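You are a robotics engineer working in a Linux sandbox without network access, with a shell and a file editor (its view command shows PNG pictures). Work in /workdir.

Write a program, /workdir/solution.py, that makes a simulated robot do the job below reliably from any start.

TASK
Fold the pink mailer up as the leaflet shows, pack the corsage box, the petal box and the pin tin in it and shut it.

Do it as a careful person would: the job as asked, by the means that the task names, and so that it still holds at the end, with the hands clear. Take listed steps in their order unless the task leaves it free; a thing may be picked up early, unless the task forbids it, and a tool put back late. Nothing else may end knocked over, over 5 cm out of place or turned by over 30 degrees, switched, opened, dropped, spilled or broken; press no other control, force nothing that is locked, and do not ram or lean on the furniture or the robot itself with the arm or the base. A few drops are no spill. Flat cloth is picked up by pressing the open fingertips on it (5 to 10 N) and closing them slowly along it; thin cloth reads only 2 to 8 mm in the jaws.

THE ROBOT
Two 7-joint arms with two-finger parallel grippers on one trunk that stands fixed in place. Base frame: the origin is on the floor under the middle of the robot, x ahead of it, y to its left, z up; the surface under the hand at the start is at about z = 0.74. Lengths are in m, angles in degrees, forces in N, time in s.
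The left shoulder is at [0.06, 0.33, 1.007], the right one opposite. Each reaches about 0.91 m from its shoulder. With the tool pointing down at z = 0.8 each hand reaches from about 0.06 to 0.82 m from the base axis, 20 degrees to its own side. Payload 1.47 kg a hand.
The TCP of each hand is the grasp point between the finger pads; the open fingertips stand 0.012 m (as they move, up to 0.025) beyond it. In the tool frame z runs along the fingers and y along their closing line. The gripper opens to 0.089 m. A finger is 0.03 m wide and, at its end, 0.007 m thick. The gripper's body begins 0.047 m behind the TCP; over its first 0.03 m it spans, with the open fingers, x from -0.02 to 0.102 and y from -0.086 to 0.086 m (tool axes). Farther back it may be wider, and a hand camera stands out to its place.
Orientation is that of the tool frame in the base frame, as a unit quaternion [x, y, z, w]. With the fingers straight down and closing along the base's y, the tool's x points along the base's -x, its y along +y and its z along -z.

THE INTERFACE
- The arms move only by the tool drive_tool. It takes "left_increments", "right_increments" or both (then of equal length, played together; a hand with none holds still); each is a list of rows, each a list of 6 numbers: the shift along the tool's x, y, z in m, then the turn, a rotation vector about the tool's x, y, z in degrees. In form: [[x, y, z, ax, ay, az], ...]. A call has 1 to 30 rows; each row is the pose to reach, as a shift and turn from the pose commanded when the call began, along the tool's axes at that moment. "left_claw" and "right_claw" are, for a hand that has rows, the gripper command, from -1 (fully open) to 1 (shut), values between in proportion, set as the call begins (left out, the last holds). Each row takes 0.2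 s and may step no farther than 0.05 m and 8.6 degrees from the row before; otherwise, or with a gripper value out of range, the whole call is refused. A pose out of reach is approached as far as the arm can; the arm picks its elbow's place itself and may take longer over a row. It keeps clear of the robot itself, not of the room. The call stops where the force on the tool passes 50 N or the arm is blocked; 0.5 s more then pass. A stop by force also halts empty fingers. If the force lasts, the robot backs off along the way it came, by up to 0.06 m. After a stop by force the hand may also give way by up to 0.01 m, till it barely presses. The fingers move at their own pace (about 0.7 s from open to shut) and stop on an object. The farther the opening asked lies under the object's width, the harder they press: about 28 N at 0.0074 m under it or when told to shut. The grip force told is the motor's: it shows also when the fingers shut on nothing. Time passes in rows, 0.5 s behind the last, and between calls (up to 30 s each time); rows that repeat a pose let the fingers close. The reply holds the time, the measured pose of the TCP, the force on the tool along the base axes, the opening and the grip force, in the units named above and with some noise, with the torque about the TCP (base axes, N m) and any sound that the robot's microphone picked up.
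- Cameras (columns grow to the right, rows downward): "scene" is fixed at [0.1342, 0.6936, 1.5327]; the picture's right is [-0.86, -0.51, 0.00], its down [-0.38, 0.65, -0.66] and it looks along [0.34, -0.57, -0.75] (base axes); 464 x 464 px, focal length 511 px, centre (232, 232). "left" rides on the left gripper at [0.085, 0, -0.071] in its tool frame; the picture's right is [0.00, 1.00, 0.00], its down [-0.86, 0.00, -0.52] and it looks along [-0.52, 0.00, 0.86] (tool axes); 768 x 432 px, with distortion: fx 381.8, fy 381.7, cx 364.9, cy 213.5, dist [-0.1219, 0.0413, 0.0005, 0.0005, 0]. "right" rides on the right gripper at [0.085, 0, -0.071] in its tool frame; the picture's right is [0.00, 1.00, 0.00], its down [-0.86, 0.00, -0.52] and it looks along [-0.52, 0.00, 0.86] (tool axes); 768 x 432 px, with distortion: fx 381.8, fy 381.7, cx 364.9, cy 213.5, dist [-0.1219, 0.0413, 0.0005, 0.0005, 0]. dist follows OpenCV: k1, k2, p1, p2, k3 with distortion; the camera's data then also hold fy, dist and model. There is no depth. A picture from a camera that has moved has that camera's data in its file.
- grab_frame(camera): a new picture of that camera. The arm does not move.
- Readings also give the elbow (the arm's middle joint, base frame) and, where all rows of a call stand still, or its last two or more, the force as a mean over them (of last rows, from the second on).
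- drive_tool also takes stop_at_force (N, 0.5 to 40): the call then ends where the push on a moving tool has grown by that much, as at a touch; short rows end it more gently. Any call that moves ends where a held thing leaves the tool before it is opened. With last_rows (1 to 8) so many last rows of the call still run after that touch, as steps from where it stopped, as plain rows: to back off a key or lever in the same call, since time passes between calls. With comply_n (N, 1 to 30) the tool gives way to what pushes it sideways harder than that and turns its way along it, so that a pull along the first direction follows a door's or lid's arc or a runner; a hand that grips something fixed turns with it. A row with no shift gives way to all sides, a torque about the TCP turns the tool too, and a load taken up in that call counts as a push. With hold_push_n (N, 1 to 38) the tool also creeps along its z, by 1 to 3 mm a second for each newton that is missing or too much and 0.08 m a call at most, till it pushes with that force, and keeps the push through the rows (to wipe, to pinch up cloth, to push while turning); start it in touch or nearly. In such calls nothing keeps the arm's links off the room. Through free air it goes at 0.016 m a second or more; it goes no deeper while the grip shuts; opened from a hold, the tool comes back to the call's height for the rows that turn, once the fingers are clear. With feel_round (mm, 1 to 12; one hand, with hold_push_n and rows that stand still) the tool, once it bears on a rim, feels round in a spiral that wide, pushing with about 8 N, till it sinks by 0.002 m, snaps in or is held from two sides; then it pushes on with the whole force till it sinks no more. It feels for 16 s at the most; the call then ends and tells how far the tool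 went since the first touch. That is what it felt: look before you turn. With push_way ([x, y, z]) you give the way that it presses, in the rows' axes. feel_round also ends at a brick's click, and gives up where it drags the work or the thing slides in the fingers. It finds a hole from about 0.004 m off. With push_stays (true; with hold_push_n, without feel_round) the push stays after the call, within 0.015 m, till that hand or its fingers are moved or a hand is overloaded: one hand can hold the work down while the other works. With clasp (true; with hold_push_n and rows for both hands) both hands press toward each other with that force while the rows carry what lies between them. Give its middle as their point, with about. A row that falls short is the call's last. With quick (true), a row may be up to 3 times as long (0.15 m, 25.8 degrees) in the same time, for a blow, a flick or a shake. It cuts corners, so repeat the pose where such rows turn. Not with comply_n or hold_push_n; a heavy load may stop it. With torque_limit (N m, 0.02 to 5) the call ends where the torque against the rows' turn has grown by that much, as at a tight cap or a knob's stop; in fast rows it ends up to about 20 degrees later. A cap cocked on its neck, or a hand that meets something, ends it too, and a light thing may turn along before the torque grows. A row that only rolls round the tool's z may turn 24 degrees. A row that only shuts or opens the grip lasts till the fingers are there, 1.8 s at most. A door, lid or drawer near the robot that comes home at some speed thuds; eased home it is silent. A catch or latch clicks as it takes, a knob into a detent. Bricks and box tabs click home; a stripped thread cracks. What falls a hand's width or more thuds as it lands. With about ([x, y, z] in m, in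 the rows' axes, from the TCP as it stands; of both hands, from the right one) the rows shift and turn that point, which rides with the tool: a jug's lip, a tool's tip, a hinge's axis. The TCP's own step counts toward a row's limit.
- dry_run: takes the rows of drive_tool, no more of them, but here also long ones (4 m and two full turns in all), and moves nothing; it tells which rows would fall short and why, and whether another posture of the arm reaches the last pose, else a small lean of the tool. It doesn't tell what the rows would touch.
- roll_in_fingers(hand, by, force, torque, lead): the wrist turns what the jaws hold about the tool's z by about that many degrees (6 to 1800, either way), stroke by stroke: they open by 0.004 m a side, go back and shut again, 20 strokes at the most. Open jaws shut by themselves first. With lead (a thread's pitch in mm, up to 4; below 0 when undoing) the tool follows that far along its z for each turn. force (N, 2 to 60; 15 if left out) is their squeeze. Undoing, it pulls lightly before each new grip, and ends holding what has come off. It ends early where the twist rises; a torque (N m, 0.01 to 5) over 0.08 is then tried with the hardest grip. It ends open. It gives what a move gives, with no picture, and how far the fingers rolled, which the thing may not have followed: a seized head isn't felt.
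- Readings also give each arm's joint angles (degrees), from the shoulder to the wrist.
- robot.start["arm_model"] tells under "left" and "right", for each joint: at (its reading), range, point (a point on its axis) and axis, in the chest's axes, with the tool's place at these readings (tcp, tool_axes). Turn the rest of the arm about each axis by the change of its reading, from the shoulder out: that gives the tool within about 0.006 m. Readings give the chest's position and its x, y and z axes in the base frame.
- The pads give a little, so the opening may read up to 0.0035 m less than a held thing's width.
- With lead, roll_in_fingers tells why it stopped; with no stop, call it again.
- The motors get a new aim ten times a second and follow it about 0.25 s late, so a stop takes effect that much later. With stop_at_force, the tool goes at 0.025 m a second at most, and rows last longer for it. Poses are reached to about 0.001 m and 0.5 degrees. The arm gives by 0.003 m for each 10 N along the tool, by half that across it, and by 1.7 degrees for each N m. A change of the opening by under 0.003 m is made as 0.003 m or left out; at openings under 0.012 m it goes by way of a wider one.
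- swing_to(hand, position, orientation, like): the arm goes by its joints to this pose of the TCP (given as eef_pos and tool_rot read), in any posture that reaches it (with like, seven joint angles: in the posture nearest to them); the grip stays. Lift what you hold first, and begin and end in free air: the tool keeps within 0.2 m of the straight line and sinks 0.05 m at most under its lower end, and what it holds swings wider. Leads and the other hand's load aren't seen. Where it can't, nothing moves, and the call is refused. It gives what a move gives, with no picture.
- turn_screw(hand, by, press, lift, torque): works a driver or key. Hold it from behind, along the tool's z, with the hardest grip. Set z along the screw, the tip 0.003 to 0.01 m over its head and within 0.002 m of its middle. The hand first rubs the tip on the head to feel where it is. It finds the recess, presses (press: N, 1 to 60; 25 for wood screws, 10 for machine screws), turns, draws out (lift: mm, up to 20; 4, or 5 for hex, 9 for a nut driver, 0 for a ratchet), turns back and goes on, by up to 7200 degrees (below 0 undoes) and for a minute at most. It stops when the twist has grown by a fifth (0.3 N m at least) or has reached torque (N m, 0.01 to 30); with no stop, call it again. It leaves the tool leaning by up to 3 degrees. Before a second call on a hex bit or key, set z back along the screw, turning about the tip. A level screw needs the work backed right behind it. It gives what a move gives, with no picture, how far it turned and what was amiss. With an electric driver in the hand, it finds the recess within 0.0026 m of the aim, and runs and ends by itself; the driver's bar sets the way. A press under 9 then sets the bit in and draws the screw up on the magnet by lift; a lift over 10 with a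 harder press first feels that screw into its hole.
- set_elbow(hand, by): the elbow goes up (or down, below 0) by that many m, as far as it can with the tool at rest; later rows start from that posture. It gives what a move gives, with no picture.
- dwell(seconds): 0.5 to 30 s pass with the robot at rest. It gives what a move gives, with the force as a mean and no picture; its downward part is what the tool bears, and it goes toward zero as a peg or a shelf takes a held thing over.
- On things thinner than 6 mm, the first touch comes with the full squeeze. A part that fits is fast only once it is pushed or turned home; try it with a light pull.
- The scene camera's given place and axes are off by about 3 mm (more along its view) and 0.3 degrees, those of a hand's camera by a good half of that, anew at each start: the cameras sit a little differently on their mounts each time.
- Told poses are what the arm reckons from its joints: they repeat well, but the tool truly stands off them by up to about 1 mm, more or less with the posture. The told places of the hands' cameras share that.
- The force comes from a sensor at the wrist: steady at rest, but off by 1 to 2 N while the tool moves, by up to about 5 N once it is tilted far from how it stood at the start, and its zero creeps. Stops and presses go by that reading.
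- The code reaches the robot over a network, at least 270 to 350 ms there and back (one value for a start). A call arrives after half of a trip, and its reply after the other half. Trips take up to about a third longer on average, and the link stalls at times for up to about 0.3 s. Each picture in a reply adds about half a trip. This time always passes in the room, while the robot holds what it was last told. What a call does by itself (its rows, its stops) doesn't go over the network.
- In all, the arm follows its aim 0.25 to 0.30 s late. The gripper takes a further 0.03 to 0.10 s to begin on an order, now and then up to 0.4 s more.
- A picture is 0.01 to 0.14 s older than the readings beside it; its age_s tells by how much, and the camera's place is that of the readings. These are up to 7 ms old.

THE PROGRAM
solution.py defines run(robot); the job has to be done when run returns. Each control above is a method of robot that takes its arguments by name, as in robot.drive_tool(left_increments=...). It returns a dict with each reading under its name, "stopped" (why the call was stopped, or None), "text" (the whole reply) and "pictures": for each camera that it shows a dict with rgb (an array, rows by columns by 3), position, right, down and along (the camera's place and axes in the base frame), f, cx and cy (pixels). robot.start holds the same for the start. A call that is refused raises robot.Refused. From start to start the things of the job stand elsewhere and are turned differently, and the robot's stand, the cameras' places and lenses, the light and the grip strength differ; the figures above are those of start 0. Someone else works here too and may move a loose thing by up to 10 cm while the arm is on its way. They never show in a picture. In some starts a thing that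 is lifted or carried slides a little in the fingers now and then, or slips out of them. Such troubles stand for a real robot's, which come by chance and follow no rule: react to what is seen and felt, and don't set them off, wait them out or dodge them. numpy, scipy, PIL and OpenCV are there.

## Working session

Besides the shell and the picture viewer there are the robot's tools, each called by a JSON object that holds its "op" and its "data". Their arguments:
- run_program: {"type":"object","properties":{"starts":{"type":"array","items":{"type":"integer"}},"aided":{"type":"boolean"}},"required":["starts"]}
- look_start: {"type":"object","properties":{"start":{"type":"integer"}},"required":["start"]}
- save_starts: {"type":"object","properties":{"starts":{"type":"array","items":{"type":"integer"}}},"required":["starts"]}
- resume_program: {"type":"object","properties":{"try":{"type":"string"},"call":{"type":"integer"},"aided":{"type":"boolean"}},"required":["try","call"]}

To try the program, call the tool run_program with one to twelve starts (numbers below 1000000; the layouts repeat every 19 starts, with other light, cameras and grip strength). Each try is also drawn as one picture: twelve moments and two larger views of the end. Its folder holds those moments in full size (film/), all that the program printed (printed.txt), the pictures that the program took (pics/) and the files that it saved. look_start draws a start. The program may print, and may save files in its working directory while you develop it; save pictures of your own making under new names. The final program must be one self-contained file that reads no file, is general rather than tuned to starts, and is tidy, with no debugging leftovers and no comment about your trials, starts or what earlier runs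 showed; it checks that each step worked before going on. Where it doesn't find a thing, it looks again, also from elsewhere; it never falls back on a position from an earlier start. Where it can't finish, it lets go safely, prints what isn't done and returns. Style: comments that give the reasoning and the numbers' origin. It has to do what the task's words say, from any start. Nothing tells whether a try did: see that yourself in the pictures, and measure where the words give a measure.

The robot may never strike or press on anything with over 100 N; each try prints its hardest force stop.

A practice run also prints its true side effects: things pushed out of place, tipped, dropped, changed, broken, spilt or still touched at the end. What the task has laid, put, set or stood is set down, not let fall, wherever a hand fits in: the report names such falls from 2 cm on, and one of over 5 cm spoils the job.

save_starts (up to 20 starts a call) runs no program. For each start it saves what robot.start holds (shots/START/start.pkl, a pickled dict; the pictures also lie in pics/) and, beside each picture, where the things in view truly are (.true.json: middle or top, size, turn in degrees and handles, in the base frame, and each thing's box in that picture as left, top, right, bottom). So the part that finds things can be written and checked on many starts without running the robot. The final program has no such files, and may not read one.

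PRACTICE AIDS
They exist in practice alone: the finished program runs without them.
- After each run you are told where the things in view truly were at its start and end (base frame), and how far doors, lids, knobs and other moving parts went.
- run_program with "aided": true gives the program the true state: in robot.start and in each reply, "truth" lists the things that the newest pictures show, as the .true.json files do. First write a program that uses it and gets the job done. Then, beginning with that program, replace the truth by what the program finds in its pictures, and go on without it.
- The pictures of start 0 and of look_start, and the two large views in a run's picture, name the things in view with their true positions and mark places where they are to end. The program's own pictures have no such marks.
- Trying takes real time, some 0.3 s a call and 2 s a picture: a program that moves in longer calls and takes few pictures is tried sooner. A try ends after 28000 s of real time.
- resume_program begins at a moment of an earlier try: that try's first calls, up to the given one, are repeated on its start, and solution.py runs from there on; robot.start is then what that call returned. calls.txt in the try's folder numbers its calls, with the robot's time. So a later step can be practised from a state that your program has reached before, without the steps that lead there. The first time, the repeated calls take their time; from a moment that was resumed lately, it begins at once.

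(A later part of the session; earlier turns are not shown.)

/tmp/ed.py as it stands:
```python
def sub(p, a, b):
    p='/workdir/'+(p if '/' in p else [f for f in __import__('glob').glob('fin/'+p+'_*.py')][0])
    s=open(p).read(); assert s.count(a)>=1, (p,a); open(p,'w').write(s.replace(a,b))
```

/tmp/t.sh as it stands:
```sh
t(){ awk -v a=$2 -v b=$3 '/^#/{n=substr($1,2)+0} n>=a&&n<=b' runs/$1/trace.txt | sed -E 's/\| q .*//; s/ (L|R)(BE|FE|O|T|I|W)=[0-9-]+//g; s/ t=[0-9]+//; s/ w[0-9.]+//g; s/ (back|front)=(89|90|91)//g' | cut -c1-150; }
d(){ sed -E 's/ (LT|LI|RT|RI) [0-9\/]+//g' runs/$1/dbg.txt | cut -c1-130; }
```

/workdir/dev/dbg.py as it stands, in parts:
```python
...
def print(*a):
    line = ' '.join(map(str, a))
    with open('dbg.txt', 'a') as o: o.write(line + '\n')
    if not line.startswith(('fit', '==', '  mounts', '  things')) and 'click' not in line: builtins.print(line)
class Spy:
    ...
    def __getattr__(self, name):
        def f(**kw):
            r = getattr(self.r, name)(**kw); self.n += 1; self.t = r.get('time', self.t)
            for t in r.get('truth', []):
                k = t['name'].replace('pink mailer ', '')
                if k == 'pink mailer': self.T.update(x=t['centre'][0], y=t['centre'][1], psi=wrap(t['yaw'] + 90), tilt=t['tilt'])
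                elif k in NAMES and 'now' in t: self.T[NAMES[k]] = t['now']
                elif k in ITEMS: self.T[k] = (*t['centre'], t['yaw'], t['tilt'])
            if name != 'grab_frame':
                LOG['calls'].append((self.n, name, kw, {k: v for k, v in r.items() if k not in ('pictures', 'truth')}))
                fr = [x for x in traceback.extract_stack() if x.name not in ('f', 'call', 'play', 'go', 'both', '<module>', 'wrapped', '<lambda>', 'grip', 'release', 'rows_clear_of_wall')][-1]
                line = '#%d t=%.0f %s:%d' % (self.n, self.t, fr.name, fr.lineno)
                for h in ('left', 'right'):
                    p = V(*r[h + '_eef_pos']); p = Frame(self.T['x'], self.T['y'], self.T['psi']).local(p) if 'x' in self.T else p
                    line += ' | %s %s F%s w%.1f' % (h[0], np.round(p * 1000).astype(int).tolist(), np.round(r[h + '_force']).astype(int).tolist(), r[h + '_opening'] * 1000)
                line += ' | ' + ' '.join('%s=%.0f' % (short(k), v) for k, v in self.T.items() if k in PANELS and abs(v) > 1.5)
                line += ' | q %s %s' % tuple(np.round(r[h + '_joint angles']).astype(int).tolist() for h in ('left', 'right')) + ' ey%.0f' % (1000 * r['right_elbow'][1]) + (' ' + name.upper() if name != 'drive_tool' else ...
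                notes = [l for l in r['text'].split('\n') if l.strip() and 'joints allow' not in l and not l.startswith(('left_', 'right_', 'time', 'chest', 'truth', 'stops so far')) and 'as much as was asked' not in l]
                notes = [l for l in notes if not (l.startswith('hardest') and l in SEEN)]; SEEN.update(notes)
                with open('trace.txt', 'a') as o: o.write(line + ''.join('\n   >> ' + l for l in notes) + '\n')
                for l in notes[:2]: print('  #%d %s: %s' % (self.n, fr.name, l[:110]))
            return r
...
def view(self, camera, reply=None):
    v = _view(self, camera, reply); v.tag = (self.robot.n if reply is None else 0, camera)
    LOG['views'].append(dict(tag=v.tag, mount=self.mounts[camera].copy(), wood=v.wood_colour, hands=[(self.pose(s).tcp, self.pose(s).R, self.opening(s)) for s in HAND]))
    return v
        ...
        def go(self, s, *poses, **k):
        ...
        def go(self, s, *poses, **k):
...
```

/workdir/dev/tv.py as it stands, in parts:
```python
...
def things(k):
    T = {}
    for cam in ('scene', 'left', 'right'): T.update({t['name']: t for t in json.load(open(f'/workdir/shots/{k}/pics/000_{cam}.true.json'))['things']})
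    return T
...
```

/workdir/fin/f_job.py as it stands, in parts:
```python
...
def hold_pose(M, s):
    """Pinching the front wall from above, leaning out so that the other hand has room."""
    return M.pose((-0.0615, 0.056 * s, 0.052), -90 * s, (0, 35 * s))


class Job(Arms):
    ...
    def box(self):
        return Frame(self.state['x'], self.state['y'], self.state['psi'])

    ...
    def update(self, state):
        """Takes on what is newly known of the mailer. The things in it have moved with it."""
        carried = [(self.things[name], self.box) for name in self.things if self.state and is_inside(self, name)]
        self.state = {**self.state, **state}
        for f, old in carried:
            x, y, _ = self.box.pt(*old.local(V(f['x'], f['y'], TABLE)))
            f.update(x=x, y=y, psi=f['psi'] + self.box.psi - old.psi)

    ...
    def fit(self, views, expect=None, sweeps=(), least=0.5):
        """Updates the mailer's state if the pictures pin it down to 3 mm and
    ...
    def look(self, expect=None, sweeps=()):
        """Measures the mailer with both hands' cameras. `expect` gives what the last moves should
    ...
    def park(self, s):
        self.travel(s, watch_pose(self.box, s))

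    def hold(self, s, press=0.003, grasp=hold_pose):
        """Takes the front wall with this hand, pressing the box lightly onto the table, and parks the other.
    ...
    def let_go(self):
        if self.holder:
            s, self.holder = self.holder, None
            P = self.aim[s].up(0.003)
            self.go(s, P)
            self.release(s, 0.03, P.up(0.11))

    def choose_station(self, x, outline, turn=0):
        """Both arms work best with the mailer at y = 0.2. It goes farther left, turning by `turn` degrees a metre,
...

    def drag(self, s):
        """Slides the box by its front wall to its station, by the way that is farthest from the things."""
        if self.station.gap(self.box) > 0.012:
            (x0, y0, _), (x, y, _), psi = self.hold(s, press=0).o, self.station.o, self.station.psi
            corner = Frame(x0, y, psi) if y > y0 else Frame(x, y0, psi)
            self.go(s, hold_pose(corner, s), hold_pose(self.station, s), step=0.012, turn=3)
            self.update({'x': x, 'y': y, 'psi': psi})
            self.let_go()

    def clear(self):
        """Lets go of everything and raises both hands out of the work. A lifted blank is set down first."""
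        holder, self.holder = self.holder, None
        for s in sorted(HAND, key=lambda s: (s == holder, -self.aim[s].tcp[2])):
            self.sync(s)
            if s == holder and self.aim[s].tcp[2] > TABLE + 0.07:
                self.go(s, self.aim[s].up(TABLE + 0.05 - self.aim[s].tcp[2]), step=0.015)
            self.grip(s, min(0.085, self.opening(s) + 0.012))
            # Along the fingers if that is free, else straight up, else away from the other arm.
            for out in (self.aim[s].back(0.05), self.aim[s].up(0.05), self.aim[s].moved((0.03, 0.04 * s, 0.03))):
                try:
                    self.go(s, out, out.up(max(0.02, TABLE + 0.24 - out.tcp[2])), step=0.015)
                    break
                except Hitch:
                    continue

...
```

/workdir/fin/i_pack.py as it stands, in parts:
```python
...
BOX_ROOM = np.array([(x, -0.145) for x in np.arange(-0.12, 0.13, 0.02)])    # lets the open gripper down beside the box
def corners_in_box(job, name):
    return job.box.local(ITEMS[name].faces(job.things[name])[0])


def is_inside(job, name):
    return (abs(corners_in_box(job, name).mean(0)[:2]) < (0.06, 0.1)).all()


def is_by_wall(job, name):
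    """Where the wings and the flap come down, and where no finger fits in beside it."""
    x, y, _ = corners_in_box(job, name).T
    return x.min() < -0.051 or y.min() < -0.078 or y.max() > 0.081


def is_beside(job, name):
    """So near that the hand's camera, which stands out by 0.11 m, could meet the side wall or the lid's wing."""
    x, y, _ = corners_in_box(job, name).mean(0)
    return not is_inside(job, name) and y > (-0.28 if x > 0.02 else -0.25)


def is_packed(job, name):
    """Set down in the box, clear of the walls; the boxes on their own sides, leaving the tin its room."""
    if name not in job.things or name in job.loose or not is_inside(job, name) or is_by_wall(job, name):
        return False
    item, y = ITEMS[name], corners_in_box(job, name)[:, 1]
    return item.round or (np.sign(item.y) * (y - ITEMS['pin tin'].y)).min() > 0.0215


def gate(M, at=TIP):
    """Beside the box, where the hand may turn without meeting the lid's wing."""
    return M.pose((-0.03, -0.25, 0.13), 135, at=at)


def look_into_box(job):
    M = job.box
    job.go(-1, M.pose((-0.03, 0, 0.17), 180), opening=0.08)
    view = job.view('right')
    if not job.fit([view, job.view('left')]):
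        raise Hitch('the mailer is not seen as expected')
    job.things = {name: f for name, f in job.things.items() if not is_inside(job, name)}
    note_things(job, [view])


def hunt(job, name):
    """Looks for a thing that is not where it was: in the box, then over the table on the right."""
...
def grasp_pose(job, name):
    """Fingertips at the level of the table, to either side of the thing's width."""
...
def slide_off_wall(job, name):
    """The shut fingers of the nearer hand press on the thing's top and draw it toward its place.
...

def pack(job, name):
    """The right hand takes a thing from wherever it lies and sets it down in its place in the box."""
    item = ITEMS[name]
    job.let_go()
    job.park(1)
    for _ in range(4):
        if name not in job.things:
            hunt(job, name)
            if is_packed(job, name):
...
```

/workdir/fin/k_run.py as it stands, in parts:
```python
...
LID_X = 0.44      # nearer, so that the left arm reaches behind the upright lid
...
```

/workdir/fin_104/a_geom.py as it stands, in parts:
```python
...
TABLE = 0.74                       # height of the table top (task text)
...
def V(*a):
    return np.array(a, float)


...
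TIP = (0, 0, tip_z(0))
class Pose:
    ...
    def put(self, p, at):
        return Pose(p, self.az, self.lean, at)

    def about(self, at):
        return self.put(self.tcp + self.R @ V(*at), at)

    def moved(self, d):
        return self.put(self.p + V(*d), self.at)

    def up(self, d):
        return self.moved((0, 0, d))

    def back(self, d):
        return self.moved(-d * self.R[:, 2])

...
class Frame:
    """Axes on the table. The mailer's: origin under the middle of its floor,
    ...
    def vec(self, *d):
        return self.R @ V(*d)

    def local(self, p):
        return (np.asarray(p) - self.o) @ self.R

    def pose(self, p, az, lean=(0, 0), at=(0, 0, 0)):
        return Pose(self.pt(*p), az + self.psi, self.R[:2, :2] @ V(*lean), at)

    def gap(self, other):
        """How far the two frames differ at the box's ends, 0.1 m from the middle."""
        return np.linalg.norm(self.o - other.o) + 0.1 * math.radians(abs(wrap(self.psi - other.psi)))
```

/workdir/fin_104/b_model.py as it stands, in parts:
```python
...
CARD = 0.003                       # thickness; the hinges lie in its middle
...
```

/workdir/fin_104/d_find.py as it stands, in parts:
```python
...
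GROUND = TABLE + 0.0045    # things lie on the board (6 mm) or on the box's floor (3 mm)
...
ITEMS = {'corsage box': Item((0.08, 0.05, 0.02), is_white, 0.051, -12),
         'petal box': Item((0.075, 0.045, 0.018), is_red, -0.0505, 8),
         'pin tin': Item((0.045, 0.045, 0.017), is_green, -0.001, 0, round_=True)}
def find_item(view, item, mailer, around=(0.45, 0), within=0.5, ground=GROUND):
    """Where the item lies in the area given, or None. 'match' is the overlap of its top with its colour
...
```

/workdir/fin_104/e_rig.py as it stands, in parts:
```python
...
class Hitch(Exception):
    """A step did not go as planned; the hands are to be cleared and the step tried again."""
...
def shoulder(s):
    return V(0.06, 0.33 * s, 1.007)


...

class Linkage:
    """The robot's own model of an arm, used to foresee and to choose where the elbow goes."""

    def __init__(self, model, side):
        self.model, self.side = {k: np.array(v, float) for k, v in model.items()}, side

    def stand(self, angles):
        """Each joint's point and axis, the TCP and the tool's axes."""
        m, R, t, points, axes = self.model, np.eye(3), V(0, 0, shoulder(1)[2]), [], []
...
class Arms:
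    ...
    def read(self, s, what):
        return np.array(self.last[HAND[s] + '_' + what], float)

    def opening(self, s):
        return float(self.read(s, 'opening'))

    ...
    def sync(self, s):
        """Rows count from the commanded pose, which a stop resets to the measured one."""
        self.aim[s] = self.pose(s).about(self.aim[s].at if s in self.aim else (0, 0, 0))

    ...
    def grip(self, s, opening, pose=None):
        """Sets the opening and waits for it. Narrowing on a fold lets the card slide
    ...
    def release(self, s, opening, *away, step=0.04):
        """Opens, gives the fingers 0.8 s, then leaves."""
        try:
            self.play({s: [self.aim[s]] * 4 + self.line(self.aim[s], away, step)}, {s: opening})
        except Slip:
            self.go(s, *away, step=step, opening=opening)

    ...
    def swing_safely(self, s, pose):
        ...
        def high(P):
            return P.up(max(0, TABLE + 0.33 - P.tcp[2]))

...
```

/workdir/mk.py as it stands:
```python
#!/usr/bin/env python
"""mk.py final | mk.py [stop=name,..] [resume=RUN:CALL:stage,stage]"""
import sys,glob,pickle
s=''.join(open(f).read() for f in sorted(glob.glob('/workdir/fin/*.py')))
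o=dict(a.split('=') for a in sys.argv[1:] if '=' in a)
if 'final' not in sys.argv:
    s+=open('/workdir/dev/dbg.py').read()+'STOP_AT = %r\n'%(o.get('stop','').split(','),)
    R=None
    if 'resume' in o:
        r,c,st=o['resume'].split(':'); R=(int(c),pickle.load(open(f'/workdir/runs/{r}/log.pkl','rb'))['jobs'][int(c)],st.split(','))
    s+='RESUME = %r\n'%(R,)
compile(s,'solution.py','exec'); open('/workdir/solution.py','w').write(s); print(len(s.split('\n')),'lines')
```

```bash
cd /workdir; cat > /tmp/e5.py <<'E'
exec(open('/tmp/ed.py').read())
sub('e', """class Linkage:""", '''def drawn_in(s, pose):
    """The pose, moved toward the shoulder if need be: the wrist, 0.25 m up the tool, reaches 0.72 m."""
    x, y, z = pose.back(0.25).tcp - shoulder(s)
    excess = 1 - math.sqrt(max(0.09, 0.7 ** 2 - z ** 2)) / math.hypot(x, y)
    return pose.moved(V(x, y, 0) * -max(0, excess))


class Linkage:''')
sub('e', "            return P.up(max(0, TABLE + 0.33 - P.tcp[2]))", "            return drawn_in(s, P.up(max(0, TABLE + 0.33 - P.tcp[2])))")
sub('f', '''    def drag(self, s):
        """Slides the box by its front wall to its station, by the way that is farthest from the things."""
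        if self.station.gap(self.box) > 0.012:
            (x0, y0, _), (x, y, _), psi = self.hold(s, press=0).o, self.station.o, self.station.psi
            corner = Frame(x0, y, psi) if y > y0 else Frame(x, y0, psi)
            self.go(s, hold_pose(corner, s), hold_pose(self.station, s), step=0.012, turn=3)
            self.update({'x': x, 'y': y, 'psi': psi})
            self.let_go()
''', '''    def shift(self, s):
        """Slides the box by its front wall to its station, by the way that is farthest from the things."""
        if self.station.gap(self.box) > 0.012:
            (x0, y0, _), (x, y, _), psi = self.hold(s, press=0).o, self.station.o, self.station.psi
            corner = Frame(x0, y, psi) if y > y0 else Frame(x, y0, psi)
            self.go(s, hold_pose(corner, s), hold_pose(self.station, s), step=0.012, turn=3)
            self.update({'x': x, 'y': y, 'psi': psi})

    def drag(self, s):
        self.shift(s)
        self.let_go()
''')
sub('f', """            # Along the fingers if that is free""", """            if self.aim[s].tcp[2] > TABLE + 0.28:
                continue
            # Along the fingers if that is free""")
sub('f', "self.go(s, out, out.up(max(0.02, TABLE + 0.24 - out.tcp[2])), step=0.015)", "self.go(s, *(drawn_in(s, out.up(z)) for z in (0, max(0.02, TABLE + 0.24 - out.tcp[2]))), step=0.015)")
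sub('i', "job.go(-1, M.pose((-0.03, 0, 0.17), 180), opening=0.08)", "job.go(-1, drawn_in(-1, M.pose((-0.03, 0, 0.17), 180)), opening=0.08)")
s=open('fin/i_pack.py').read()
a=s.index("def pack(job, name):"); s=s[:a]+'''def make_room(job, name):
    """Brings the box to its station. If that is only to get at a thing beside it, the hand stays on."""
    station = job.choose_station(LID_X, BOX_ROOM)
    if station.o[1] > job.box.o[1] + 0.012 or station.gap(job.box) > 0.04:
        job.park(-1)
        job.shift(1)
        if not is_beside(job, name):
            job.let_go()
            job.park(1)
            job.look()


def sight(job, name):
    """Brings the right hand over a thing and measures it from there, as it may have been moved.
    Returns how high it lies: the tin may have fallen on one of the boxes."""
    item = ITEMS[name]
    for _ in range(4):
        if name not in job.things:
            job.let_go()
            job.park(1)
            hunt(job, name)
            if is_packed(job, name):
                return 0
        make_room(job, name)
        inside, G, by = is_inside(job, name), grasp_pose(job, name), gate(job.box).up(0.04)
        under = np.interp(abs(corners_in_box(job, name)[:, 1].mean() - item.y), (0.012, 0.035), (0, 0.019))
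        under *= inside and item.round
        way = [by] if inside != (job.box.local(job.aim[-1].tcp)[1] > -0.12) else []
        if is_beside(job, name) and abs(G.az - job.aim[-1].az) > 30:
            way = [job.aim[-1].put(by.p, TIP), G.put(by.p, TIP)]
        job.things.pop(name)        # unless it is seen there again, it will be looked for anew
        job.go(-1, *way, drawn_in(-1, G.up(0.14)), opening=0.08)
        job.sync(-1)
        seen = find_item(job.view('right'), item, job.state, G.p[:2], 0.15, GROUND + under)
        if seen:
            job.things[name] = seen
            if seen['whole'] and math.hypot(seen['x'] - G.p[0], seen['y'] - G.p[1]) < 0.025:
                return under
    raise Hitch('the %s is not seen under the hand' % name)


def pack(job, name):
    """The right hand takes a thing from wherever it lies and sets it down in its place in the box."""
    item = ITEMS[name]
    job.let_go()
    job.park(1)
    under = sight(job, name)
    if is_packed(job, name):
        return
    inside, beside = is_inside(job, name), is_beside(job, name)
    if inside and is_by_wall(job, name):
        slide_off_wall(job, name)
        return

    # It may lie on the board, the table or the box's floor, so the fingertips feel for the ground.
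    G = grasp_pose(job, name)
    job.go(-1, G.up(0.1), G.up(0.04), step=0.025, opening=item.width + (0.012 if inside else 0.02))
    job.things.pop(name)
    job.loose.discard(name)
    job.go(-1, G.up(-0.003), step=0.003, touch=2.5)
    ground = job.aim[-1].p[2] - TABLE
    if ground > under + 0.017:
        raise Hitch('the hand came down on something beside the %s' % name)
    height = item.height - 0.011
    G = G.up(min(ground, 0.022 if under else 0.006) + height)
    job.go(-1, G)
    if abs(job.grip(-1, item.width - 0.008) - item.width) > 0.004:
        raise Hitch('the fingers did not close on the %s' % name)
    job.loose.add(name)

    def slot(M):
        """A leaning thing lands on its inner edge. The tin is gripped along x, between the other two."""
        if item.round:
            return M.pose((-0.008, item.y, CARD + height), 90, at=G.at)
        edge = -math.copysign(item.width / 2, item.y)
        return M.pose((0.002, item.y + edge, CARD), 180, (0, item.lean), (0, edge, G.at[2] + height)).about(G.at)

    # A box that was drawn aside is out of this hand's reach, and is brought back before the thing goes in.
    M = job.choose_station(LID_X, BOX_ROOM) if job.holder else job.box
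    lift = 0.03 if inside else 0.1
    way = [G.up(lift)] + [P.put(gate(M).p, G.at) for P in [G] * beside + [slot(M)] * (not inside)]
    try:
        job.go(-1, *way, step=0.03)
        if job.holder:
            job.drag(1)
            job.park(1)
        if not inside and not job.fit([job.view('left')]):
            raise Hitch('the mailer is not seen as expected')
        D = slot(job.box)
        job.go(-1, D.up(lift), D.up(0.016), step=0.03)
    except Hitch:
        if job.opening(-1) > item.width - 0.004:       # still held: back to where it came from
            job.go(-1, job.aim[-1].up(max(0, way[0].p[2] - job.aim[-1].p[2])), *way[::-1], step=0.03)
            job.go(-1, G, step=0.005, touch=5)
        raise
    job.go(-1, D.up(-0.003), step=0.002, touch=3)
    job.loose.discard(name)
    job.release(-1, item.width + 0.007, job.aim[-1].back(0.03), step=0.01)
    job.go(-1, job.aim[-1].moved(job.box.vec(-0.01, 0, 0.11)))
    look_into_box(job)
'''
open('fin/i_pack.py','w').write(s)
E
python /tmp/e5.py; grep -n "\.drag(\|Job.drag" fin/*.py | cut -c1-140; python mk.py resume=100_start147:266:put_pin_80_-165_-90,pack_things stop=fold_lid_parts; python - <<'E'
s=open('/workdir/dev/dbg.py').read()
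s=s.replace("for l in notes[:2]: print(","for l in [l for l in notes[:2] if 'clear' not in fr.name]: print(")
open('/workdir/dev/dbg.py','w').write(s)
E
python mk.py resume=100_start147:266:put_pin_80_-165_-90,pack_things
```

```text
fin/h_walls.py:17:        job.drag(-1)
fin/i_pack.py:185:            job.drag(1)
fin/j_lid.py:76:    job.drag(1)
fin/k_run.py:13:    job.achieve('moving the box', lambda: job.box.gap(job.station) < 0.015, Job.drag, s)
2076 lines
2076 lines
```

{"op": "resume_program", "data": {"try": "100_start147", "call": 266, "aided": true}}

```text
start 147: the program crashed; ended at 543 s after 7 calls; force stops 0; side effects: order pins is still touched; picture: runs/108_start147/film.png
truly, at the start (base frame, m): pink mailer middle [0.524, 0.228, 0.741], turned -78.0 degrees; corsage box middle [0.531, -0.099, 0.756], turned -46.0 degrees; pink mailer inside top [0.528, 0.229, 0.743], turned -78.0 degrees; petal box middle [0.47, -0.159, 0.755], turned -46.0 degrees; pin tin middle [0.409, -0.218, 0.754], turned -46.0 degrees; pink mailer front wall middle [0.434, 0.208, 0.741], turned to 0.0 degrees (shut 90.0, open 0.0); order board middle [0.47, -0.159, 0.743], turned -46.0 degrees; pink mailer right front ear middle [0.462, 0.084, 0.741], turned to -0.0 degrees (shut 90.0, open 0.0); pink mailer left front ear middle [0.407, 0.333, 0.741], turned to -0.0 degrees (shut 90.0, open 0.0); pink mailer right outer wall middle [0.553, 0.096, 0.741], turned to 0.0 degrees (shut 90.0, open 0.0); pink mailer right wall top middle [0.56, 0.062, 0.741], turned to 0.0 degrees (shut 90.0, open 0.0); pink mailer left outer wall middle [0.495, 0.36, 0.741], turned to 0.0 degrees (shut 90.0, open 0.0); pink mailer back wall middle [0.615,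 0.248, 0.741], turned to -0.0 degrees (shut 90.0, open 0.0); pink mailer right inner wall middle [0.568, 0.028, 0.741], turned to 0.0 degrees (shut 90.0, open 0.0); pink mailer left wall top middle [0.488, 0.394, 0.741], turned to 0.0 degrees (shut 90.0, open 0.0); pink mailer right back ear middle [0.641, 0.123, 0.741], turned to 0.0 degrees (shut 90.0, open 0.0)
truly, at the end (base frame, m): pink mailer middle [0.441, 0.2, 0.741], turned -90.0 degrees; corsage box middle [0.445, 0.249, 0.753], turned 0.0 degrees; pink mailer inside top [0.445, 0.2, 0.743], turned -90.0 degrees; petal box middle [0.442, 0.152, 0.752], turned 0.0 degrees; pin tin middle [0.409, -0.218, 0.755], turned -46.0 degrees; order board middle [0.47, -0.159, 0.743], turned -46.0 degrees; pink mailer left lid wing middle [0.509, 0.315, 0.865], turned to 6.8 degrees (shut 90.0, open 0.0); pink mailer left wall top middle [0.441, 0.3, 0.804], turned to 93.1 degrees (shut 90.0, open 0.0); pink mailer left outer wall middle [0.441, 0.304, 0.773], turned to 89.6 degrees (shut 90.0, open 0.0); pink mailer tuck flap middle [0.524, 0.2, 0.951], turned to 0.2 degrees (shut 90.0, open 0.0); pink mailer lid middle [0.512, 0.2, 0.864], turned to -7.3 degrees (shut 90.0, open 0.0); pink mailer front wall middle [0.38, 0.2, 0.773], turned to 89.9 degrees (shut 90.0, open 0.0); pink mailer back wall middle [0.503, 0.2, 0.773], turned to 89.3 degrees (shut 90.0, open 0.0); pink mailer right front ear middle [0.407, 0.1, 0.772], turned to 89.5 degrees (shut 90.0, open 0.0); pink mailer right wall top middle [0.442, 0.1, 0.804], turned to 92.7 degrees (shut 90.0, open 0.0); pink mailer right inner wall middle [0.442, 0.104, 0.773], turned to 86.6 degrees (shut 90.0, open 0.0)
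truly, parts that move: pink mailer front wall turns from 90 (shut) to 0 (open) degrees: 0 at the start, 0 to 89.9 on the way, 89.9 at the end; pink mailer right front ear turns from 90 (shut) to 0 (open) degrees: -0 at the start, -0 to 89.5 on the way, 89.5 at the end; pink mailer left front ear turns from 90 (shut) to 0 (open) degrees: -0 at the start, -0 to -0 on the way, -0 at the end; pink mailer right outer wall turns from 90 (shut) to 0 (open) degrees: 0 at the start, 0 to 0 on the way, 0 at the end; pink mailer right wall top turns from 90 (shut) to 0 (open) degrees: 0 at the start, 0 to 92.7 on the way, 92.7 at the end; pink mailer left outer wall turns from 90 (shut) to 0 (open) degrees: 0 at the start, 0 to 89.6 on the way, 89.6 at the end; pink mailer back wall turns from 90 (shut) to 0 (open) degrees: -0 at the start, -0 to 89.3 on the way, 89.3 at the end; pink mailer right inner wall turns from 90 (shut) to 0 (open) degrees: 0 at the start, 0 to 86.6 on the way, 86.6 at the end
Traceback (most recent call last):
  File "solution.py", line 2069, in run
    for st in RESUME[2]: (dropper(st.split('_')[1], float(st.split('_')[2])) if st.startswith('drop_') else putter(st.split('_')[1], *map(float, st.split('_')[2:])) if st.startswith('put_') else globals()[st])(job)
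                         ~~~~~~~~~~~~~~~~~~~~~~~~~~~~~~~~~~~~~~~~~~~~~~~~~~~~~~~~~~~~~~~~~~~~~~~~~~~~~~~~~~~~~~~~~~~~~~~~~~~~~~~~~~~~~~~~~~~~~~~~~~~~~~~~~~~~~~~~~~~~~~~~~~~~~~~~~~~~~~~~~~~~~~~~~~~~~~~~~~~~~~~~^^^^^
  File "solution.py", line 1930, in pack_things
    job.achieve('packing the ' + name, lambda: is_packed(job, name), pack, name, tries=8)
    ~~~~~~~~~~~^^^^^^^^^^^^^^^^^^^^^^^^^^^^^^^^^^^^^^^^^^^^^^^^^^^^^^^^^^^^^^^^^^^^^^^^^^
  File "solution.py", line 1053, in achieve
    action(self, *arguments)
    ~~~~~~^^^^^^^^^^^^^^^^^^
  File "solution.py", line 2018, in wrapped
    r = fn(job, *a)
  File "solution.py", line 1662, in pack
    way = [G.up(lift)] + [P.put(gate(M).p, G.at) for P in [G] * beside + [slot(M)] * (not inside)]
                                                          ~~~~^~~~~~~~
TypeError: can't multiply sequence by non-int of type 'numpy.bool'
```

```bash
cd /workdir; . /tmp/t.sh; d 108_start147 | cut -c1-170 | head -30; t 108_start147 300 330 | cut -c1-110
```

```text
== pack('pin tin',) #266 t=0
```

```bash
cd /workdir; cat > /tmp/e6.py <<'E'
exec(open('/tmp/ed.py').read())
sub('i', """    lift = 0.03 if inside else 0.1
    way = [G.up(lift)] + [P.put(gate(M).p, G.at) for P in [G] * beside + [slot(M)] * (not inside)]
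""", """    lift = 0.03 if inside else 0.1
    turns = [] if inside else [G, slot(M)] if beside else [slot(M)]
    way = [G.up(lift), *(P.put(gate(M).p, G.at) for P in turns)]
""")
E
python /tmp/e6.py; python mk.py resume=100_start147:266:put_pin_80_-165_-90,pack_things
```

```text
2077 lines
```

{"op": "resume_program", "data": {"try": "100_start147", "call": 266, "aided": true}}

```text
start 147: the program ran to its end; ended at 659 s after 62 calls; force stops 0; side effects: none; picture: runs/109_start147/film.png
truly, at the start (base frame, m): pink mailer middle [0.524, 0.228, 0.741], turned -78.0 degrees; corsage box middle [0.531, -0.099, 0.756], turned -46.0 degrees; pink mailer inside top [0.528, 0.229, 0.743], turned -78.0 degrees; petal box middle [0.47, -0.159, 0.755], turned -46.0 degrees; pin tin middle [0.409, -0.218, 0.754], turned -46.0 degrees; pink mailer front wall middle [0.434, 0.208, 0.741], turned to 0.0 degrees (shut 90.0, open 0.0); order board middle [0.47, -0.159, 0.743], turned -46.0 degrees; pink mailer right front ear middle [0.462, 0.084, 0.741], turned to -0.0 degrees (shut 90.0, open 0.0); pink mailer left front ear middle [0.407, 0.333, 0.741], turned to -0.0 degrees (shut 90.0, open 0.0); pink mailer right outer wall middle [0.553, 0.096, 0.741], turned to 0.0 degrees (shut 90.0, open 0.0); pink mailer right wall top middle [0.56, 0.062, 0.741], turned to 0.0 degrees (shut 90.0, open 0.0); pink mailer left outer wall middle [0.495, 0.36, 0.741], turned to 0.0 degrees (shut 90.0, open 0.0); pink mailer back wall middle [0.615, 0.248, 0.741], turned to -0.0 degrees (shut 90.0, open 0.0); pink mailer right inner wall middle [0.568, 0.028, 0.741], turned to 0.0 degrees (shut 90.0, open 0.0); pink mailer left wall top middle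 [0.488, 0.394, 0.741], turned to 0.0 degrees (shut 90.0, open 0.0); pink mailer right back ear middle [0.641, 0.123, 0.741], turned to 0.0 degrees (shut 90.0, open 0.0)
truly, at the end (base frame, m): pink mailer middle [0.443, 0.199, 0.741], turned -90.0 degrees; corsage box middle [0.447, 0.248, 0.753], turned -1.0 degrees; pink mailer inside top [0.447, 0.199, 0.743], turned -90.0 degrees; petal box middle [0.443, 0.151, 0.752], turned 0.0 degrees; pin tin middle [0.435, 0.199, 0.751], turned -72.0 degrees; pink mailer lid middle [0.516, 0.199, 0.864], turned to -9.4 degrees (shut 90.0, open 0.0); pink mailer tuck flap middle [0.532, 0.199, 0.95], turned to 0.2 degrees (shut 90.0, open 0.0); pink mailer front wall middle [0.382, 0.199, 0.773], turned to 89.6 degrees (shut 90.0, open 0.0); pink mailer left wall top middle [0.443, 0.3, 0.804], turned to 92.9 degrees (shut 90.0, open 0.0); pink mailer right wall top middle [0.443, 0.099, 0.804], turned to 92.6 degrees (shut 90.0, open 0.0); pink mailer left lid wing middle [0.514, 0.315, 0.865], turned to 6.8 degrees (shut 90.0, open 0.0); pink mailer right lid wing middle [0.516, 0.084, 0.865], turned to 0.9 degrees (shut 90.0, open 0.0); pink mailer back wall middle [0.505, 0.199, 0.773], turned to 89.2 degrees (shut 90.0, open 0.0); pink mailer left inner wall middle [0.443, 0.296, 0.773], turned to 86.4 degrees (shut 90.0, open 0.0); pink mailer right inner wall middle [0.443, 0.103, 0.773], turned to 86.8 degrees (shut 90.0, open 0.0); pink mailer right front ear middle [0.409, 0.099, 0.772], turned to 89.5 degrees (shut 90.0, open 0.0)
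truly, parts that move: pink mailer front wall turns from 90 (shut) to 0 (open) degrees: 0 at the start, 0 to 90 on the way, 89.6 at the end; pink mailer right front ear turns from 90 (shut) to 0 (open) degrees: -0 at the start, -0 to 89.5 on the way, 89.5 at the end; pink mailer left front ear turns from 90 (shut) to 0 (open) degrees: -0 at the start, -0 to 89.5 on the way, 89.5 at the end; pink mailer right outer wall turns from 90 (shut) to 0 (open) degrees: 0 at the start, 0 to 89.6 on the way, 89.6 at the end; pink mailer right wall top turns from 90 (shut) to 0 (open) degrees: 0 at the start, 0 to 92.7 on the way, 92.6 at the end; pink mailer left outer wall turns from 90 (shut) to 0 (open) degrees: 0 at the start, 0 to 89.6 on the way, 89.6 at the end; pink mailer back wall turns from 90 (shut) to 0 (open) degrees: -0 at the start, -0 to 89.6 on the way, 89.2 at the end; pink mailer right inner wall turns from 90 (shut) to 0 (open) degrees: 0 at the start, 0 to 86.8 on the way, 86.8 at the end
packing the pin tin: dropped for the test; looking again
packing the pin tin: trying again
done
```

```bash
cd /workdir; . /tmp/t.sh; d 109_start147 | cut -c1-170 | head -30; t 109_start147 300 330 | cut -c1-110
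```

```text
== pack('pin tin',) #266 t=0
fit #275 q=0.94 n=144 err 0.6 0.8 0.1
== DROPPED pin tin
packing the pin tin: dropped for the test; looking again
fit #292 q=0.97 n=403 err -0.0 -0.4 -0.2 lid -7/-7 LW 6/7
packing the pin tin: trying again
== pack('pin tin',) #292 t=586
== hunt('pin tin',) #294 t=591
fit #298 q=0.86 n=301 err -1.0 0.4 -0.3
fit #303 q=0.80 n=247 err 1.5 -0.2 -1.1
fit #321 q=0.94 n=144 err 0.4 0.7 0.1
fit #328 q=0.86 n=300 err -0.2 1.3 -0.3
  things [('cor', [5.0, 49.0], [4.0, 49.0, 13.0]), ('pet', [-1.0, -48.0], [0.0, -48.0, 12.0]), ('pin', [-9.0, -1.0], [-8.0, 0.0, 1
done
#300 swing:830 | l [-7, 238, 210] F[-2, 0, 1] | r [-22, -239, 210] F[0, 0, -1] | lid=-7 
#301 hold:979 | l [-62, 57, 182] F[-1, 0, 1] | r [-23, -239, 210] F[0, 0, 0] | lid=-7 
#304 hold:984 | l [-59, 57, 102] F[-2, 0, 1] | r [-22, -240, 210] F[0, 0, 0] | lid=-7 
#305 hold:985 | l [-58, 57, 52] F[-2, 0, 1] | r [-22, -239, 210] F[0, 0, 0] | lid=-7 
#306 pinch:817 | l [-61, 57, 52] F[-2, 0, 1] | r [-20, -239, 210] F[0, 0, 0] | lid=-7 
#307 hold:988 | l [-61, 57, 52] F[-2, 0, 1] | r [-20, -239, 210] F[0, 0, 0] | lid=-7 
#308 shift:1014 | l [-62, 57, 52] F[-1, 0, 1] | r [-5, -276, 210] F[0, 0, 0] | lid=-7 
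#309 sight:1613 | l [-62, 57, 52] F[-1, 0, 1] | r [76, -229, 163] F[1, 1, 0] | lid=-7 
#311 pack:1638 | l [-62, 57, 52] F[-2, 0, 3] | r [81, -234, 64] F[1, 0, 0] | lid=-7 
#312 pack:1641 | l [-62, 57, 52] F[-2, 0, 1] | r [81, -234, 21] F[1, 1, 0] | lid=-7 
#313 pack:1647 | l [-62, 57, 52] F[-2, -1, 2] | r [81, -234, 27] F[1, 1, 0] | lid=-7 
#314 pack:1648 | l [-62, 57, 52] F[-2, 0, 1] | r [81, -234, 27] F[0, 0, 0] | lid=-7 
#315 pack:1665 | l [-62, 57, 52] F[-1, 0, 1] | r [-31, -317, 153] F[0, 0, 0] | lid=-7 
#316 hold:988 | l [-62, 57, 52] F[-2, 0, 1] | r [-31, -317, 153] F[0, 0, 0] | lid=-7 
#317 shift:1014 | l [-61, 57, 52] F[-2, 0, 2] | r [-30, -249, 153] F[0, 0, 0] | lid=-7 
#318 let_go:995 | l [-61, 57, 55] F[-2, 0, 0] | r [-30, -249, 153] F[0, 0, 0] | lid=-7 
#319 let_go:996 | l [-62, 56, 165] F[-2, 0, 1] | r [-30, -249, 153] F[0, 0, 0] | lid=-8 
#320 swing:830 | l [-20, 241, 210] F[-3, 0, 1] | r [-29, -248, 153] F[1, 0, 0] | lid=-8 
#322 pack:1672 | l [-20, 241, 210] F[-3, 0, 1] | r [-7, 1, 49] F[0, 1, 0] | lid=-8 
#323 pack:1678 | l [-21, 241, 210] F[-2, 0, 1] | r [-8, 1, 30] F[0, 0, 0] | lid=-8 
#324 pack:1680 | l [-23, 241, 210] F[-2, 0, 1] | r [-10, 0, 61] F[1, 0, 0] | lid=-9 
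#325 pack:1681 | l [-23, 241, 210] F[-2, 0, 1] | r [-20, -1, 170] F[0, 1, 0] | lid=-9 
#326 look_into_box:1524 | l [-23, 241, 210] F[-2, 0, 1] | r [-32, 0, 171] F[1, 0, 0] | lid=-9 
```

```bash
cd /workdir && cp -r fin fin_109 && python mk.py resume=100_start147:234:put_cor_0_-140_-90,pack_things && wc -l fin/*.py
```

```text
2077 lines
  112 fin/a_geom.py
   94 fin/b_model.py
  235 fin/c_see.py
  157 fin/d_find.py
  271 fin/e_rig.py
  188 fin/f_job.py
  200 fin/g_flat.py
  224 fin/h_walls.py
  201 fin/i_pack.py
  200 fin/j_lid.py
   75 fin/k_run.py
 1957 total
```

```bash
cd /workdir && cat fin/i_pack.py
```

```text
# ---------------------------------------------------------------- packing

BOX_ROOM = np.array([(x, -0.145) for x in np.arange(-0.12, 0.13, 0.02)])    # lets the open gripper down beside the box


def corners_in_box(job, name):
    return job.box.local(ITEMS[name].faces(job.things[name])[0])


def is_inside(job, name):
    return (abs(corners_in_box(job, name).mean(0)[:2]) < (0.06, 0.1)).all()


def is_by_wall(job, name):
    """Where the wings and the flap come down, and where no finger fits in beside it."""
    x, y, _ = corners_in_box(job, name).T
    return x.min() < -0.051 or y.min() < -0.078 or y.max() > 0.081


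def is_beside(job, name):
    """So near that the hand's camera, which stands out by 0.11 m, could meet the side wall or the lid's wing."""
    x, y, _ = corners_in_box(job, name).mean(0)
    return not is_inside(job, name) and y > (-0.28 if x > 0.02 else -0.25)


def is_packed(job, name):
    """Set down in the box, clear of the walls; the boxes on their own sides, leaving the tin its room."""
    if name not in job.things or name in job.loose or not is_inside(job, name) or is_by_wall(job, name):
        return False
    item, y = ITEMS[name], corners_in_box(job, name)[:, 1]
    return item.round or (np.sign(item.y) * (y - ITEMS['pin tin'].y)).min() > 0.0215


def gate(M, at=TIP):
    """Beside the box, where the hand may turn without meeting the lid's wing."""
    return M.pose((-0.03, -0.25, 0.13), 135, at=at)


def look_into_box(job):
    M = job.box
    job.go(-1, drawn_in(-1, M.pose((-0.03, 0, 0.17), 180)), opening=0.08)
    view = job.view('right')
    if not job.fit([view, job.view('left')]):
        raise Hitch('the mailer is not seen as expected')
    job.things = {name: f for name, f in job.things.items() if not is_inside(job, name)}
    note_things(job, [view])


def hunt(job, name):
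    """Looks for a thing that is not where it was: in the box, then over the table on the right."""
    job.things.pop(name, None)
    job.go(-1, gate(job.box).up(0.04), opening=0.08)
    look_into_box(job)
    job.go(-1, gate(job.box).up(0.04))
    y = job.box.o[1]
    for x, dy, az in ((0.43, -0.27, 90), (0.43, -0.45, 90), (0.6, -0.35, 0), (0.3, -0.35, 150), (0.55, -0.55, 90)):
        if name in job.things:
            return
        job.go(-1, Pose((x, y + dy, TABLE + 0.27), az))
        note_things(job, [job.view('right'), job.view('scene')])
    if name not in job.things:
        raise GiveUp('the %s can no longer be found' % name)


def grasp_pose(job, name):
    """Fingertips at the level of the table, to either side of the thing's width."""
    item, f, M = ITEMS[name], job.things[name], job.box
    at, p = (0, 0, tip_z(item.width)), V(f['x'], f['y'], TABLE)
    if is_inside(job, name):
        az = M.psi + (90 if item.round else 180 + wrap(f['psi'] - M.psi, 180))
        lean = 0 if item.round else np.interp(M.local(p)[1], (-0.05, -0.02, 0.02, 0.055), (8, 0, 0, -12))
        return Pose(p, az, M.vec(0, lean, 0)[:2], at)
    middle = -60 if is_beside(job, name) else 90 if item.round else heading_from(-1, p) + 60
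    return Pose(p, middle if item.round else middle + wrap(f['psi'] - middle, 180), at=at)


def slide_off_wall(job, name):
    """The shut fingers of the nearer hand press on the thing's top and draw it toward its place.
    The other hand holds the box, which slides on the table more easily than the thing on its floor."""
    item = ITEMS[name]
    x, y, _ = corners_in_box(job, name).mean(0)
    s = 1 if y > 0 else -1
    job.things.pop(name)
    job.go(-1, gate(job.box).up(0.04), watch_pose(job.box, -1))
    M = job.hold(-s)
    top = M.pose((min(x, -0.012), y, CARD + item.height), -90 * s, at=TIP)      # the gripper's body clears the lid
    job.go(s, top.up(0.13), top.up(0.035), opening=0)
    job.go(s, top.up(-0.005), step=0.003, touch=4)
    start = job.aim[s]
    end = start.moved(M.vec(*np.clip(1.3 * V(-x, item.y - y), -0.025, 0.025), 0))
    job.play({s: [start] * 5 + job.line(start, [end, end], 0.002)}, hold_push_n=12)
    job.sync(s)
    job.go(s, job.aim[s].up(0.13), watch_pose(M, s))
    job.let_go()
    job.park(-s)
    job.look()


def make_room(job, name):
    """Brings the box to its station. If that is only to get at a thing beside it, the hand stays on."""
    station = job.choose_station(LID_X, BOX_ROOM)
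    if station.o[1] > job.box.o[1] + 0.012 or station.gap(job.box) > 0.04:
        job.park(-1)
        job.shift(1)
        if not is_beside(job, name):
            job.let_go()
            job.park(1)
            job.look()


def sight(job, name):
    """Brings the right hand over a thing and measures it from there, as it may have been moved.
    Returns how high it lies: the tin may have fallen on one of the boxes."""
    item = ITEMS[name]
    for _ in range(4):
        if name not in job.things:
            job.let_go()
            job.park(1)
            hunt(job, name)
            if is_packed(job, name):
                return 0
        make_room(job, name)
        inside, G, by = is_inside(job, name), grasp_pose(job, name), gate(job.box).up(0.04)
        under = np.interp(abs(corners_in_box(job, name)[:, 1].mean() - item.y), (0.012, 0.035), (0, 0.019))
        under *= inside and item.round
        way = [by] if inside != (job.box.local(job.aim[-1].tcp)[1] > -0.12) else []
        if is_beside(job, name) and abs(G.az - job.aim[-1].az) > 30:
            way = [job.aim[-1].put(by.p, TIP), G.put(by.p, TIP)]
        job.things.pop(name)        # unless it is seen there again, it will be looked for anew
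        job.go(-1, *way, drawn_in(-1, G.up(0.14)), opening=0.08)
        job.sync(-1)
        seen = find_item(job.view('right'), item, job.state, G.p[:2], 0.15, GROUND + under)
        if seen:
            job.things[name] = seen
            if seen['whole'] and math.hypot(seen['x'] - G.p[0], seen['y'] - G.p[1]) < 0.025:
                return under
    raise Hitch('the %s is not seen under the hand' % name)


def pack(job, name):
    """The right hand takes a thing from wherever it lies and sets it down in its place in the box."""
    item = ITEMS[name]
    job.let_go()
    job.park(1)
    under = sight(job, name)
    if is_packed(job, name):
        return
    inside, beside = is_inside(job, name), is_beside(job, name)
    if inside and is_by_wall(job, name):
        slide_off_wall(job, name)
        return

    # It may lie on the board, the table or the box's floor, so the fingertips feel for the ground.
    G = grasp_pose(job, name)
    job.go(-1, G.up(0.1), G.up(0.04), step=0.025, opening=item.width + (0.012 if inside else 0.02))
    job.things.pop(name)
    job.loose.discard(name)
    job.go(-1, G.up(-0.003), step=0.003, touch=2.5)
    ground = job.aim[-1].p[2] - TABLE
    if ground > under + 0.017:
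        raise Hitch('the hand came down on something beside the %s' % name)
    height = item.height - 0.011
    G = G.up(min(ground, 0.022 if under else 0.006) + height)
    job.go(-1, G)
    if abs(job.grip(-1, item.width - 0.008) - item.width) > 0.004:
        raise Hitch('the fingers did not close on the %s' % name)
    job.loose.add(name)

    def slot(M):
        """A leaning thing lands on its inner edge. The tin is gripped along x, between the other two."""
        if item.round:
            return M.pose((-0.008, item.y, CARD + height), 90, at=G.at)
        edge = -math.copysign(item.width / 2, item.y)
        return M.pose((0.002, item.y + edge, CARD), 180, (0, item.lean), (0, edge, G.at[2] + height)).about(G.at)

    # A box that was drawn aside is out of this hand's reach, and is brought back before the thing goes in.
    M = job.choose_station(LID_X, BOX_ROOM) if job.holder else job.box
    lift = 0.03 if inside else 0.1
    turns = [] if inside else [G, slot(M)] if beside else [slot(M)]
    way = [G.up(lift), *(P.put(gate(M).p, G.at) for P in turns)]
    try:
        job.go(-1, *way, step=0.03)
        if job.holder:
            job.drag(1)
            job.park(1)
        if not inside and not job.fit([job.view('left')]):
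            raise Hitch('the mailer is not seen as expected')
        D = slot(job.box)
        job.go(-1, D.up(lift), D.up(0.016), step=0.03)
    except Hitch:
        if job.opening(-1) > item.width - 0.004:       # still held: back to where it came from
            job.go(-1, job.aim[-1].up(max(0, way[0].p[2] - job.aim[-1].p[2])), *way[::-1], step=0.03)
            job.go(-1, G, step=0.005, touch=5)
        raise
    job.go(-1, D.up(-0.003), step=0.002, touch=3)
    job.loose.discard(name)
    job.release(-1, item.width + 0.007, job.aim[-1].back(0.03), step=0.01)
    job.go(-1, job.aim[-1].moved(job.box.vec(-0.01, 0, 0.11)))
    look_into_box(job)
```

{"op": "resume_program", "data": {"try": "100_start147", "call": 234, "aided": true}}

```text
start 147: the program ran to its end; ended at 709 s after 120 calls; force stops 0; side effects: none; picture: runs/110_start147/film.png
truly, at the start (base frame, m): pink mailer middle [0.524, 0.228, 0.741], turned -78.0 degrees; corsage box middle [0.531, -0.099, 0.756], turned -46.0 degrees; pink mailer inside top [0.528, 0.229, 0.743], turned -78.0 degrees; petal box middle [0.47, -0.159, 0.755], turned -46.0 degrees; pin tin middle [0.409, -0.218, 0.754], turned -46.0 degrees; pink mailer front wall middle [0.434, 0.208, 0.741], turned to 0.0 degrees (shut 90.0, open 0.0); order board middle [0.47, -0.159, 0.743], turned -46.0 degrees; pink mailer right front ear middle [0.462, 0.084, 0.741], turned to -0.0 degrees (shut 90.0, open 0.0); pink mailer left front ear middle [0.407, 0.333, 0.741], turned to -0.0 degrees (shut 90.0, open 0.0); pink mailer right outer wall middle [0.553, 0.096, 0.741], turned to 0.0 degrees (shut 90.0, open 0.0); pink mailer right wall top middle [0.56, 0.062, 0.741], turned to 0.0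 degrees (shut 90.0, open 0.0); pink mailer left outer wall middle [0.495, 0.36, 0.741], turned to 0.0 degrees (shut 90.0, open 0.0); pink mailer back wall middle [0.615, 0.248, 0.741], turned to -0.0 degrees (shut 90.0, open 0.0); pink mailer right inner wall middle [0.568, 0.028, 0.741], turned to 0.0 degrees (shut 90.0, open 0.0); pink mailer left wall top middle [0.488, 0.394, 0.741], turned to 0.0 degrees (shut 90.0, open 0.0); pink mailer right back ear middle [0.641, 0.123, 0.741], turned to 0.0 degrees (shut 90.0, open 0.0)
truly, at the end (base frame, m): pink mailer middle [0.441, 0.2, 0.741], turned -90.0 degrees; corsage box middle [0.447, 0.25, 0.753], turned -1.0 degrees; pink mailer inside top [0.445, 0.2, 0.743], turned -90.0 degrees; petal box middle [0.444, 0.152, 0.752], turned 0.0 degrees; pin tin middle [0.432, 0.201, 0.751], turned -46.0 degrees; pink mailer lid middle [0.516, 0.2, 0.863], turned to -10.4 degrees (shut 90.0, open 0.0); pink mailer tuck flap middle [0.534, 0.2, 0.949], turned to 0.2 degrees (shut 90.0, open 0.0); pink mailer front wall middle [0.379, 0.201, 0.773], turned to 89.4 degrees (shut 90.0, open 0.0); pink mailer left wall top middle [0.441, 0.301, 0.804], turned to 92.9 degrees (shut 90.0, open 0.0); pink mailer right wall top middle [0.441, 0.1, 0.804], turned to 92.6 degrees (shut 90.0, open 0.0); pink mailer left lid wing middle [0.514, 0.315, 0.865], turned to 6.8 degrees (shut 90.0, open 0.0); pink mailer right lid wing middle [0.516, 0.085, 0.864], turned to 0.4 degrees (shut 90.0, open 0.0); pink mailer back wall middle [0.503, 0.2, 0.773], turned to 88.8 degrees (shut 90.0, open 0.0); pink mailer left inner wall middle [0.441, 0.297, 0.773], turned to 86.5 degrees (shut 90.0, open 0.0); pink mailer left front ear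 middle [0.407, 0.301, 0.772], turned to 89.5 degrees (shut 90.0, open 0.0); pink mailer right inner wall middle [0.441, 0.104, 0.773], turned to 86.8 degrees (shut 90.0, open 0.0)
truly, parts that move: pink mailer front wall turns from 90 (shut) to 0 (open) degrees: 0 at the start, 0 to 160.9 on the way, 89.4 at the end; pink mailer right front ear turns from 90 (shut) to 0 (open) degrees: -0 at the start, -77.2 to 169.9 on the way, 89.5 at the end; pink mailer left front ear turns from 90 (shut) to 0 (open) degrees: -0 at the start, -77.2 to 163 on the way, 89.5 at the end; pink mailer right outer wall turns from 90 (shut) to 0 (open) degrees: 0 at the start, -0.3 to 90.4 on the way, 89.6 at the end; pink mailer right wall top turns from 90 (shut) to 0 (open) degrees: 0 at the start, 0 to 98.9 on the way, 92.6 at the end; pink mailer left outer wall turns from 90 (shut) to 0 (open) degrees: 0 at the start, 0 to 90.4 on the way, 89.6 at the end; pink mailer back wall turns from 90 (shut) to 0 (open) degrees: -0 at the start, -0.2 to 160.8 on the way, 88.8 at the end; pink mailer right inner wall turns from 90 (shut) to 0 (open) degrees: 0 at the start, 0 to 108.2 on the way, 86.8 at the end
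packing the corsage box: dropped for the test; looking again
packing the corsage box: trying again
done
```

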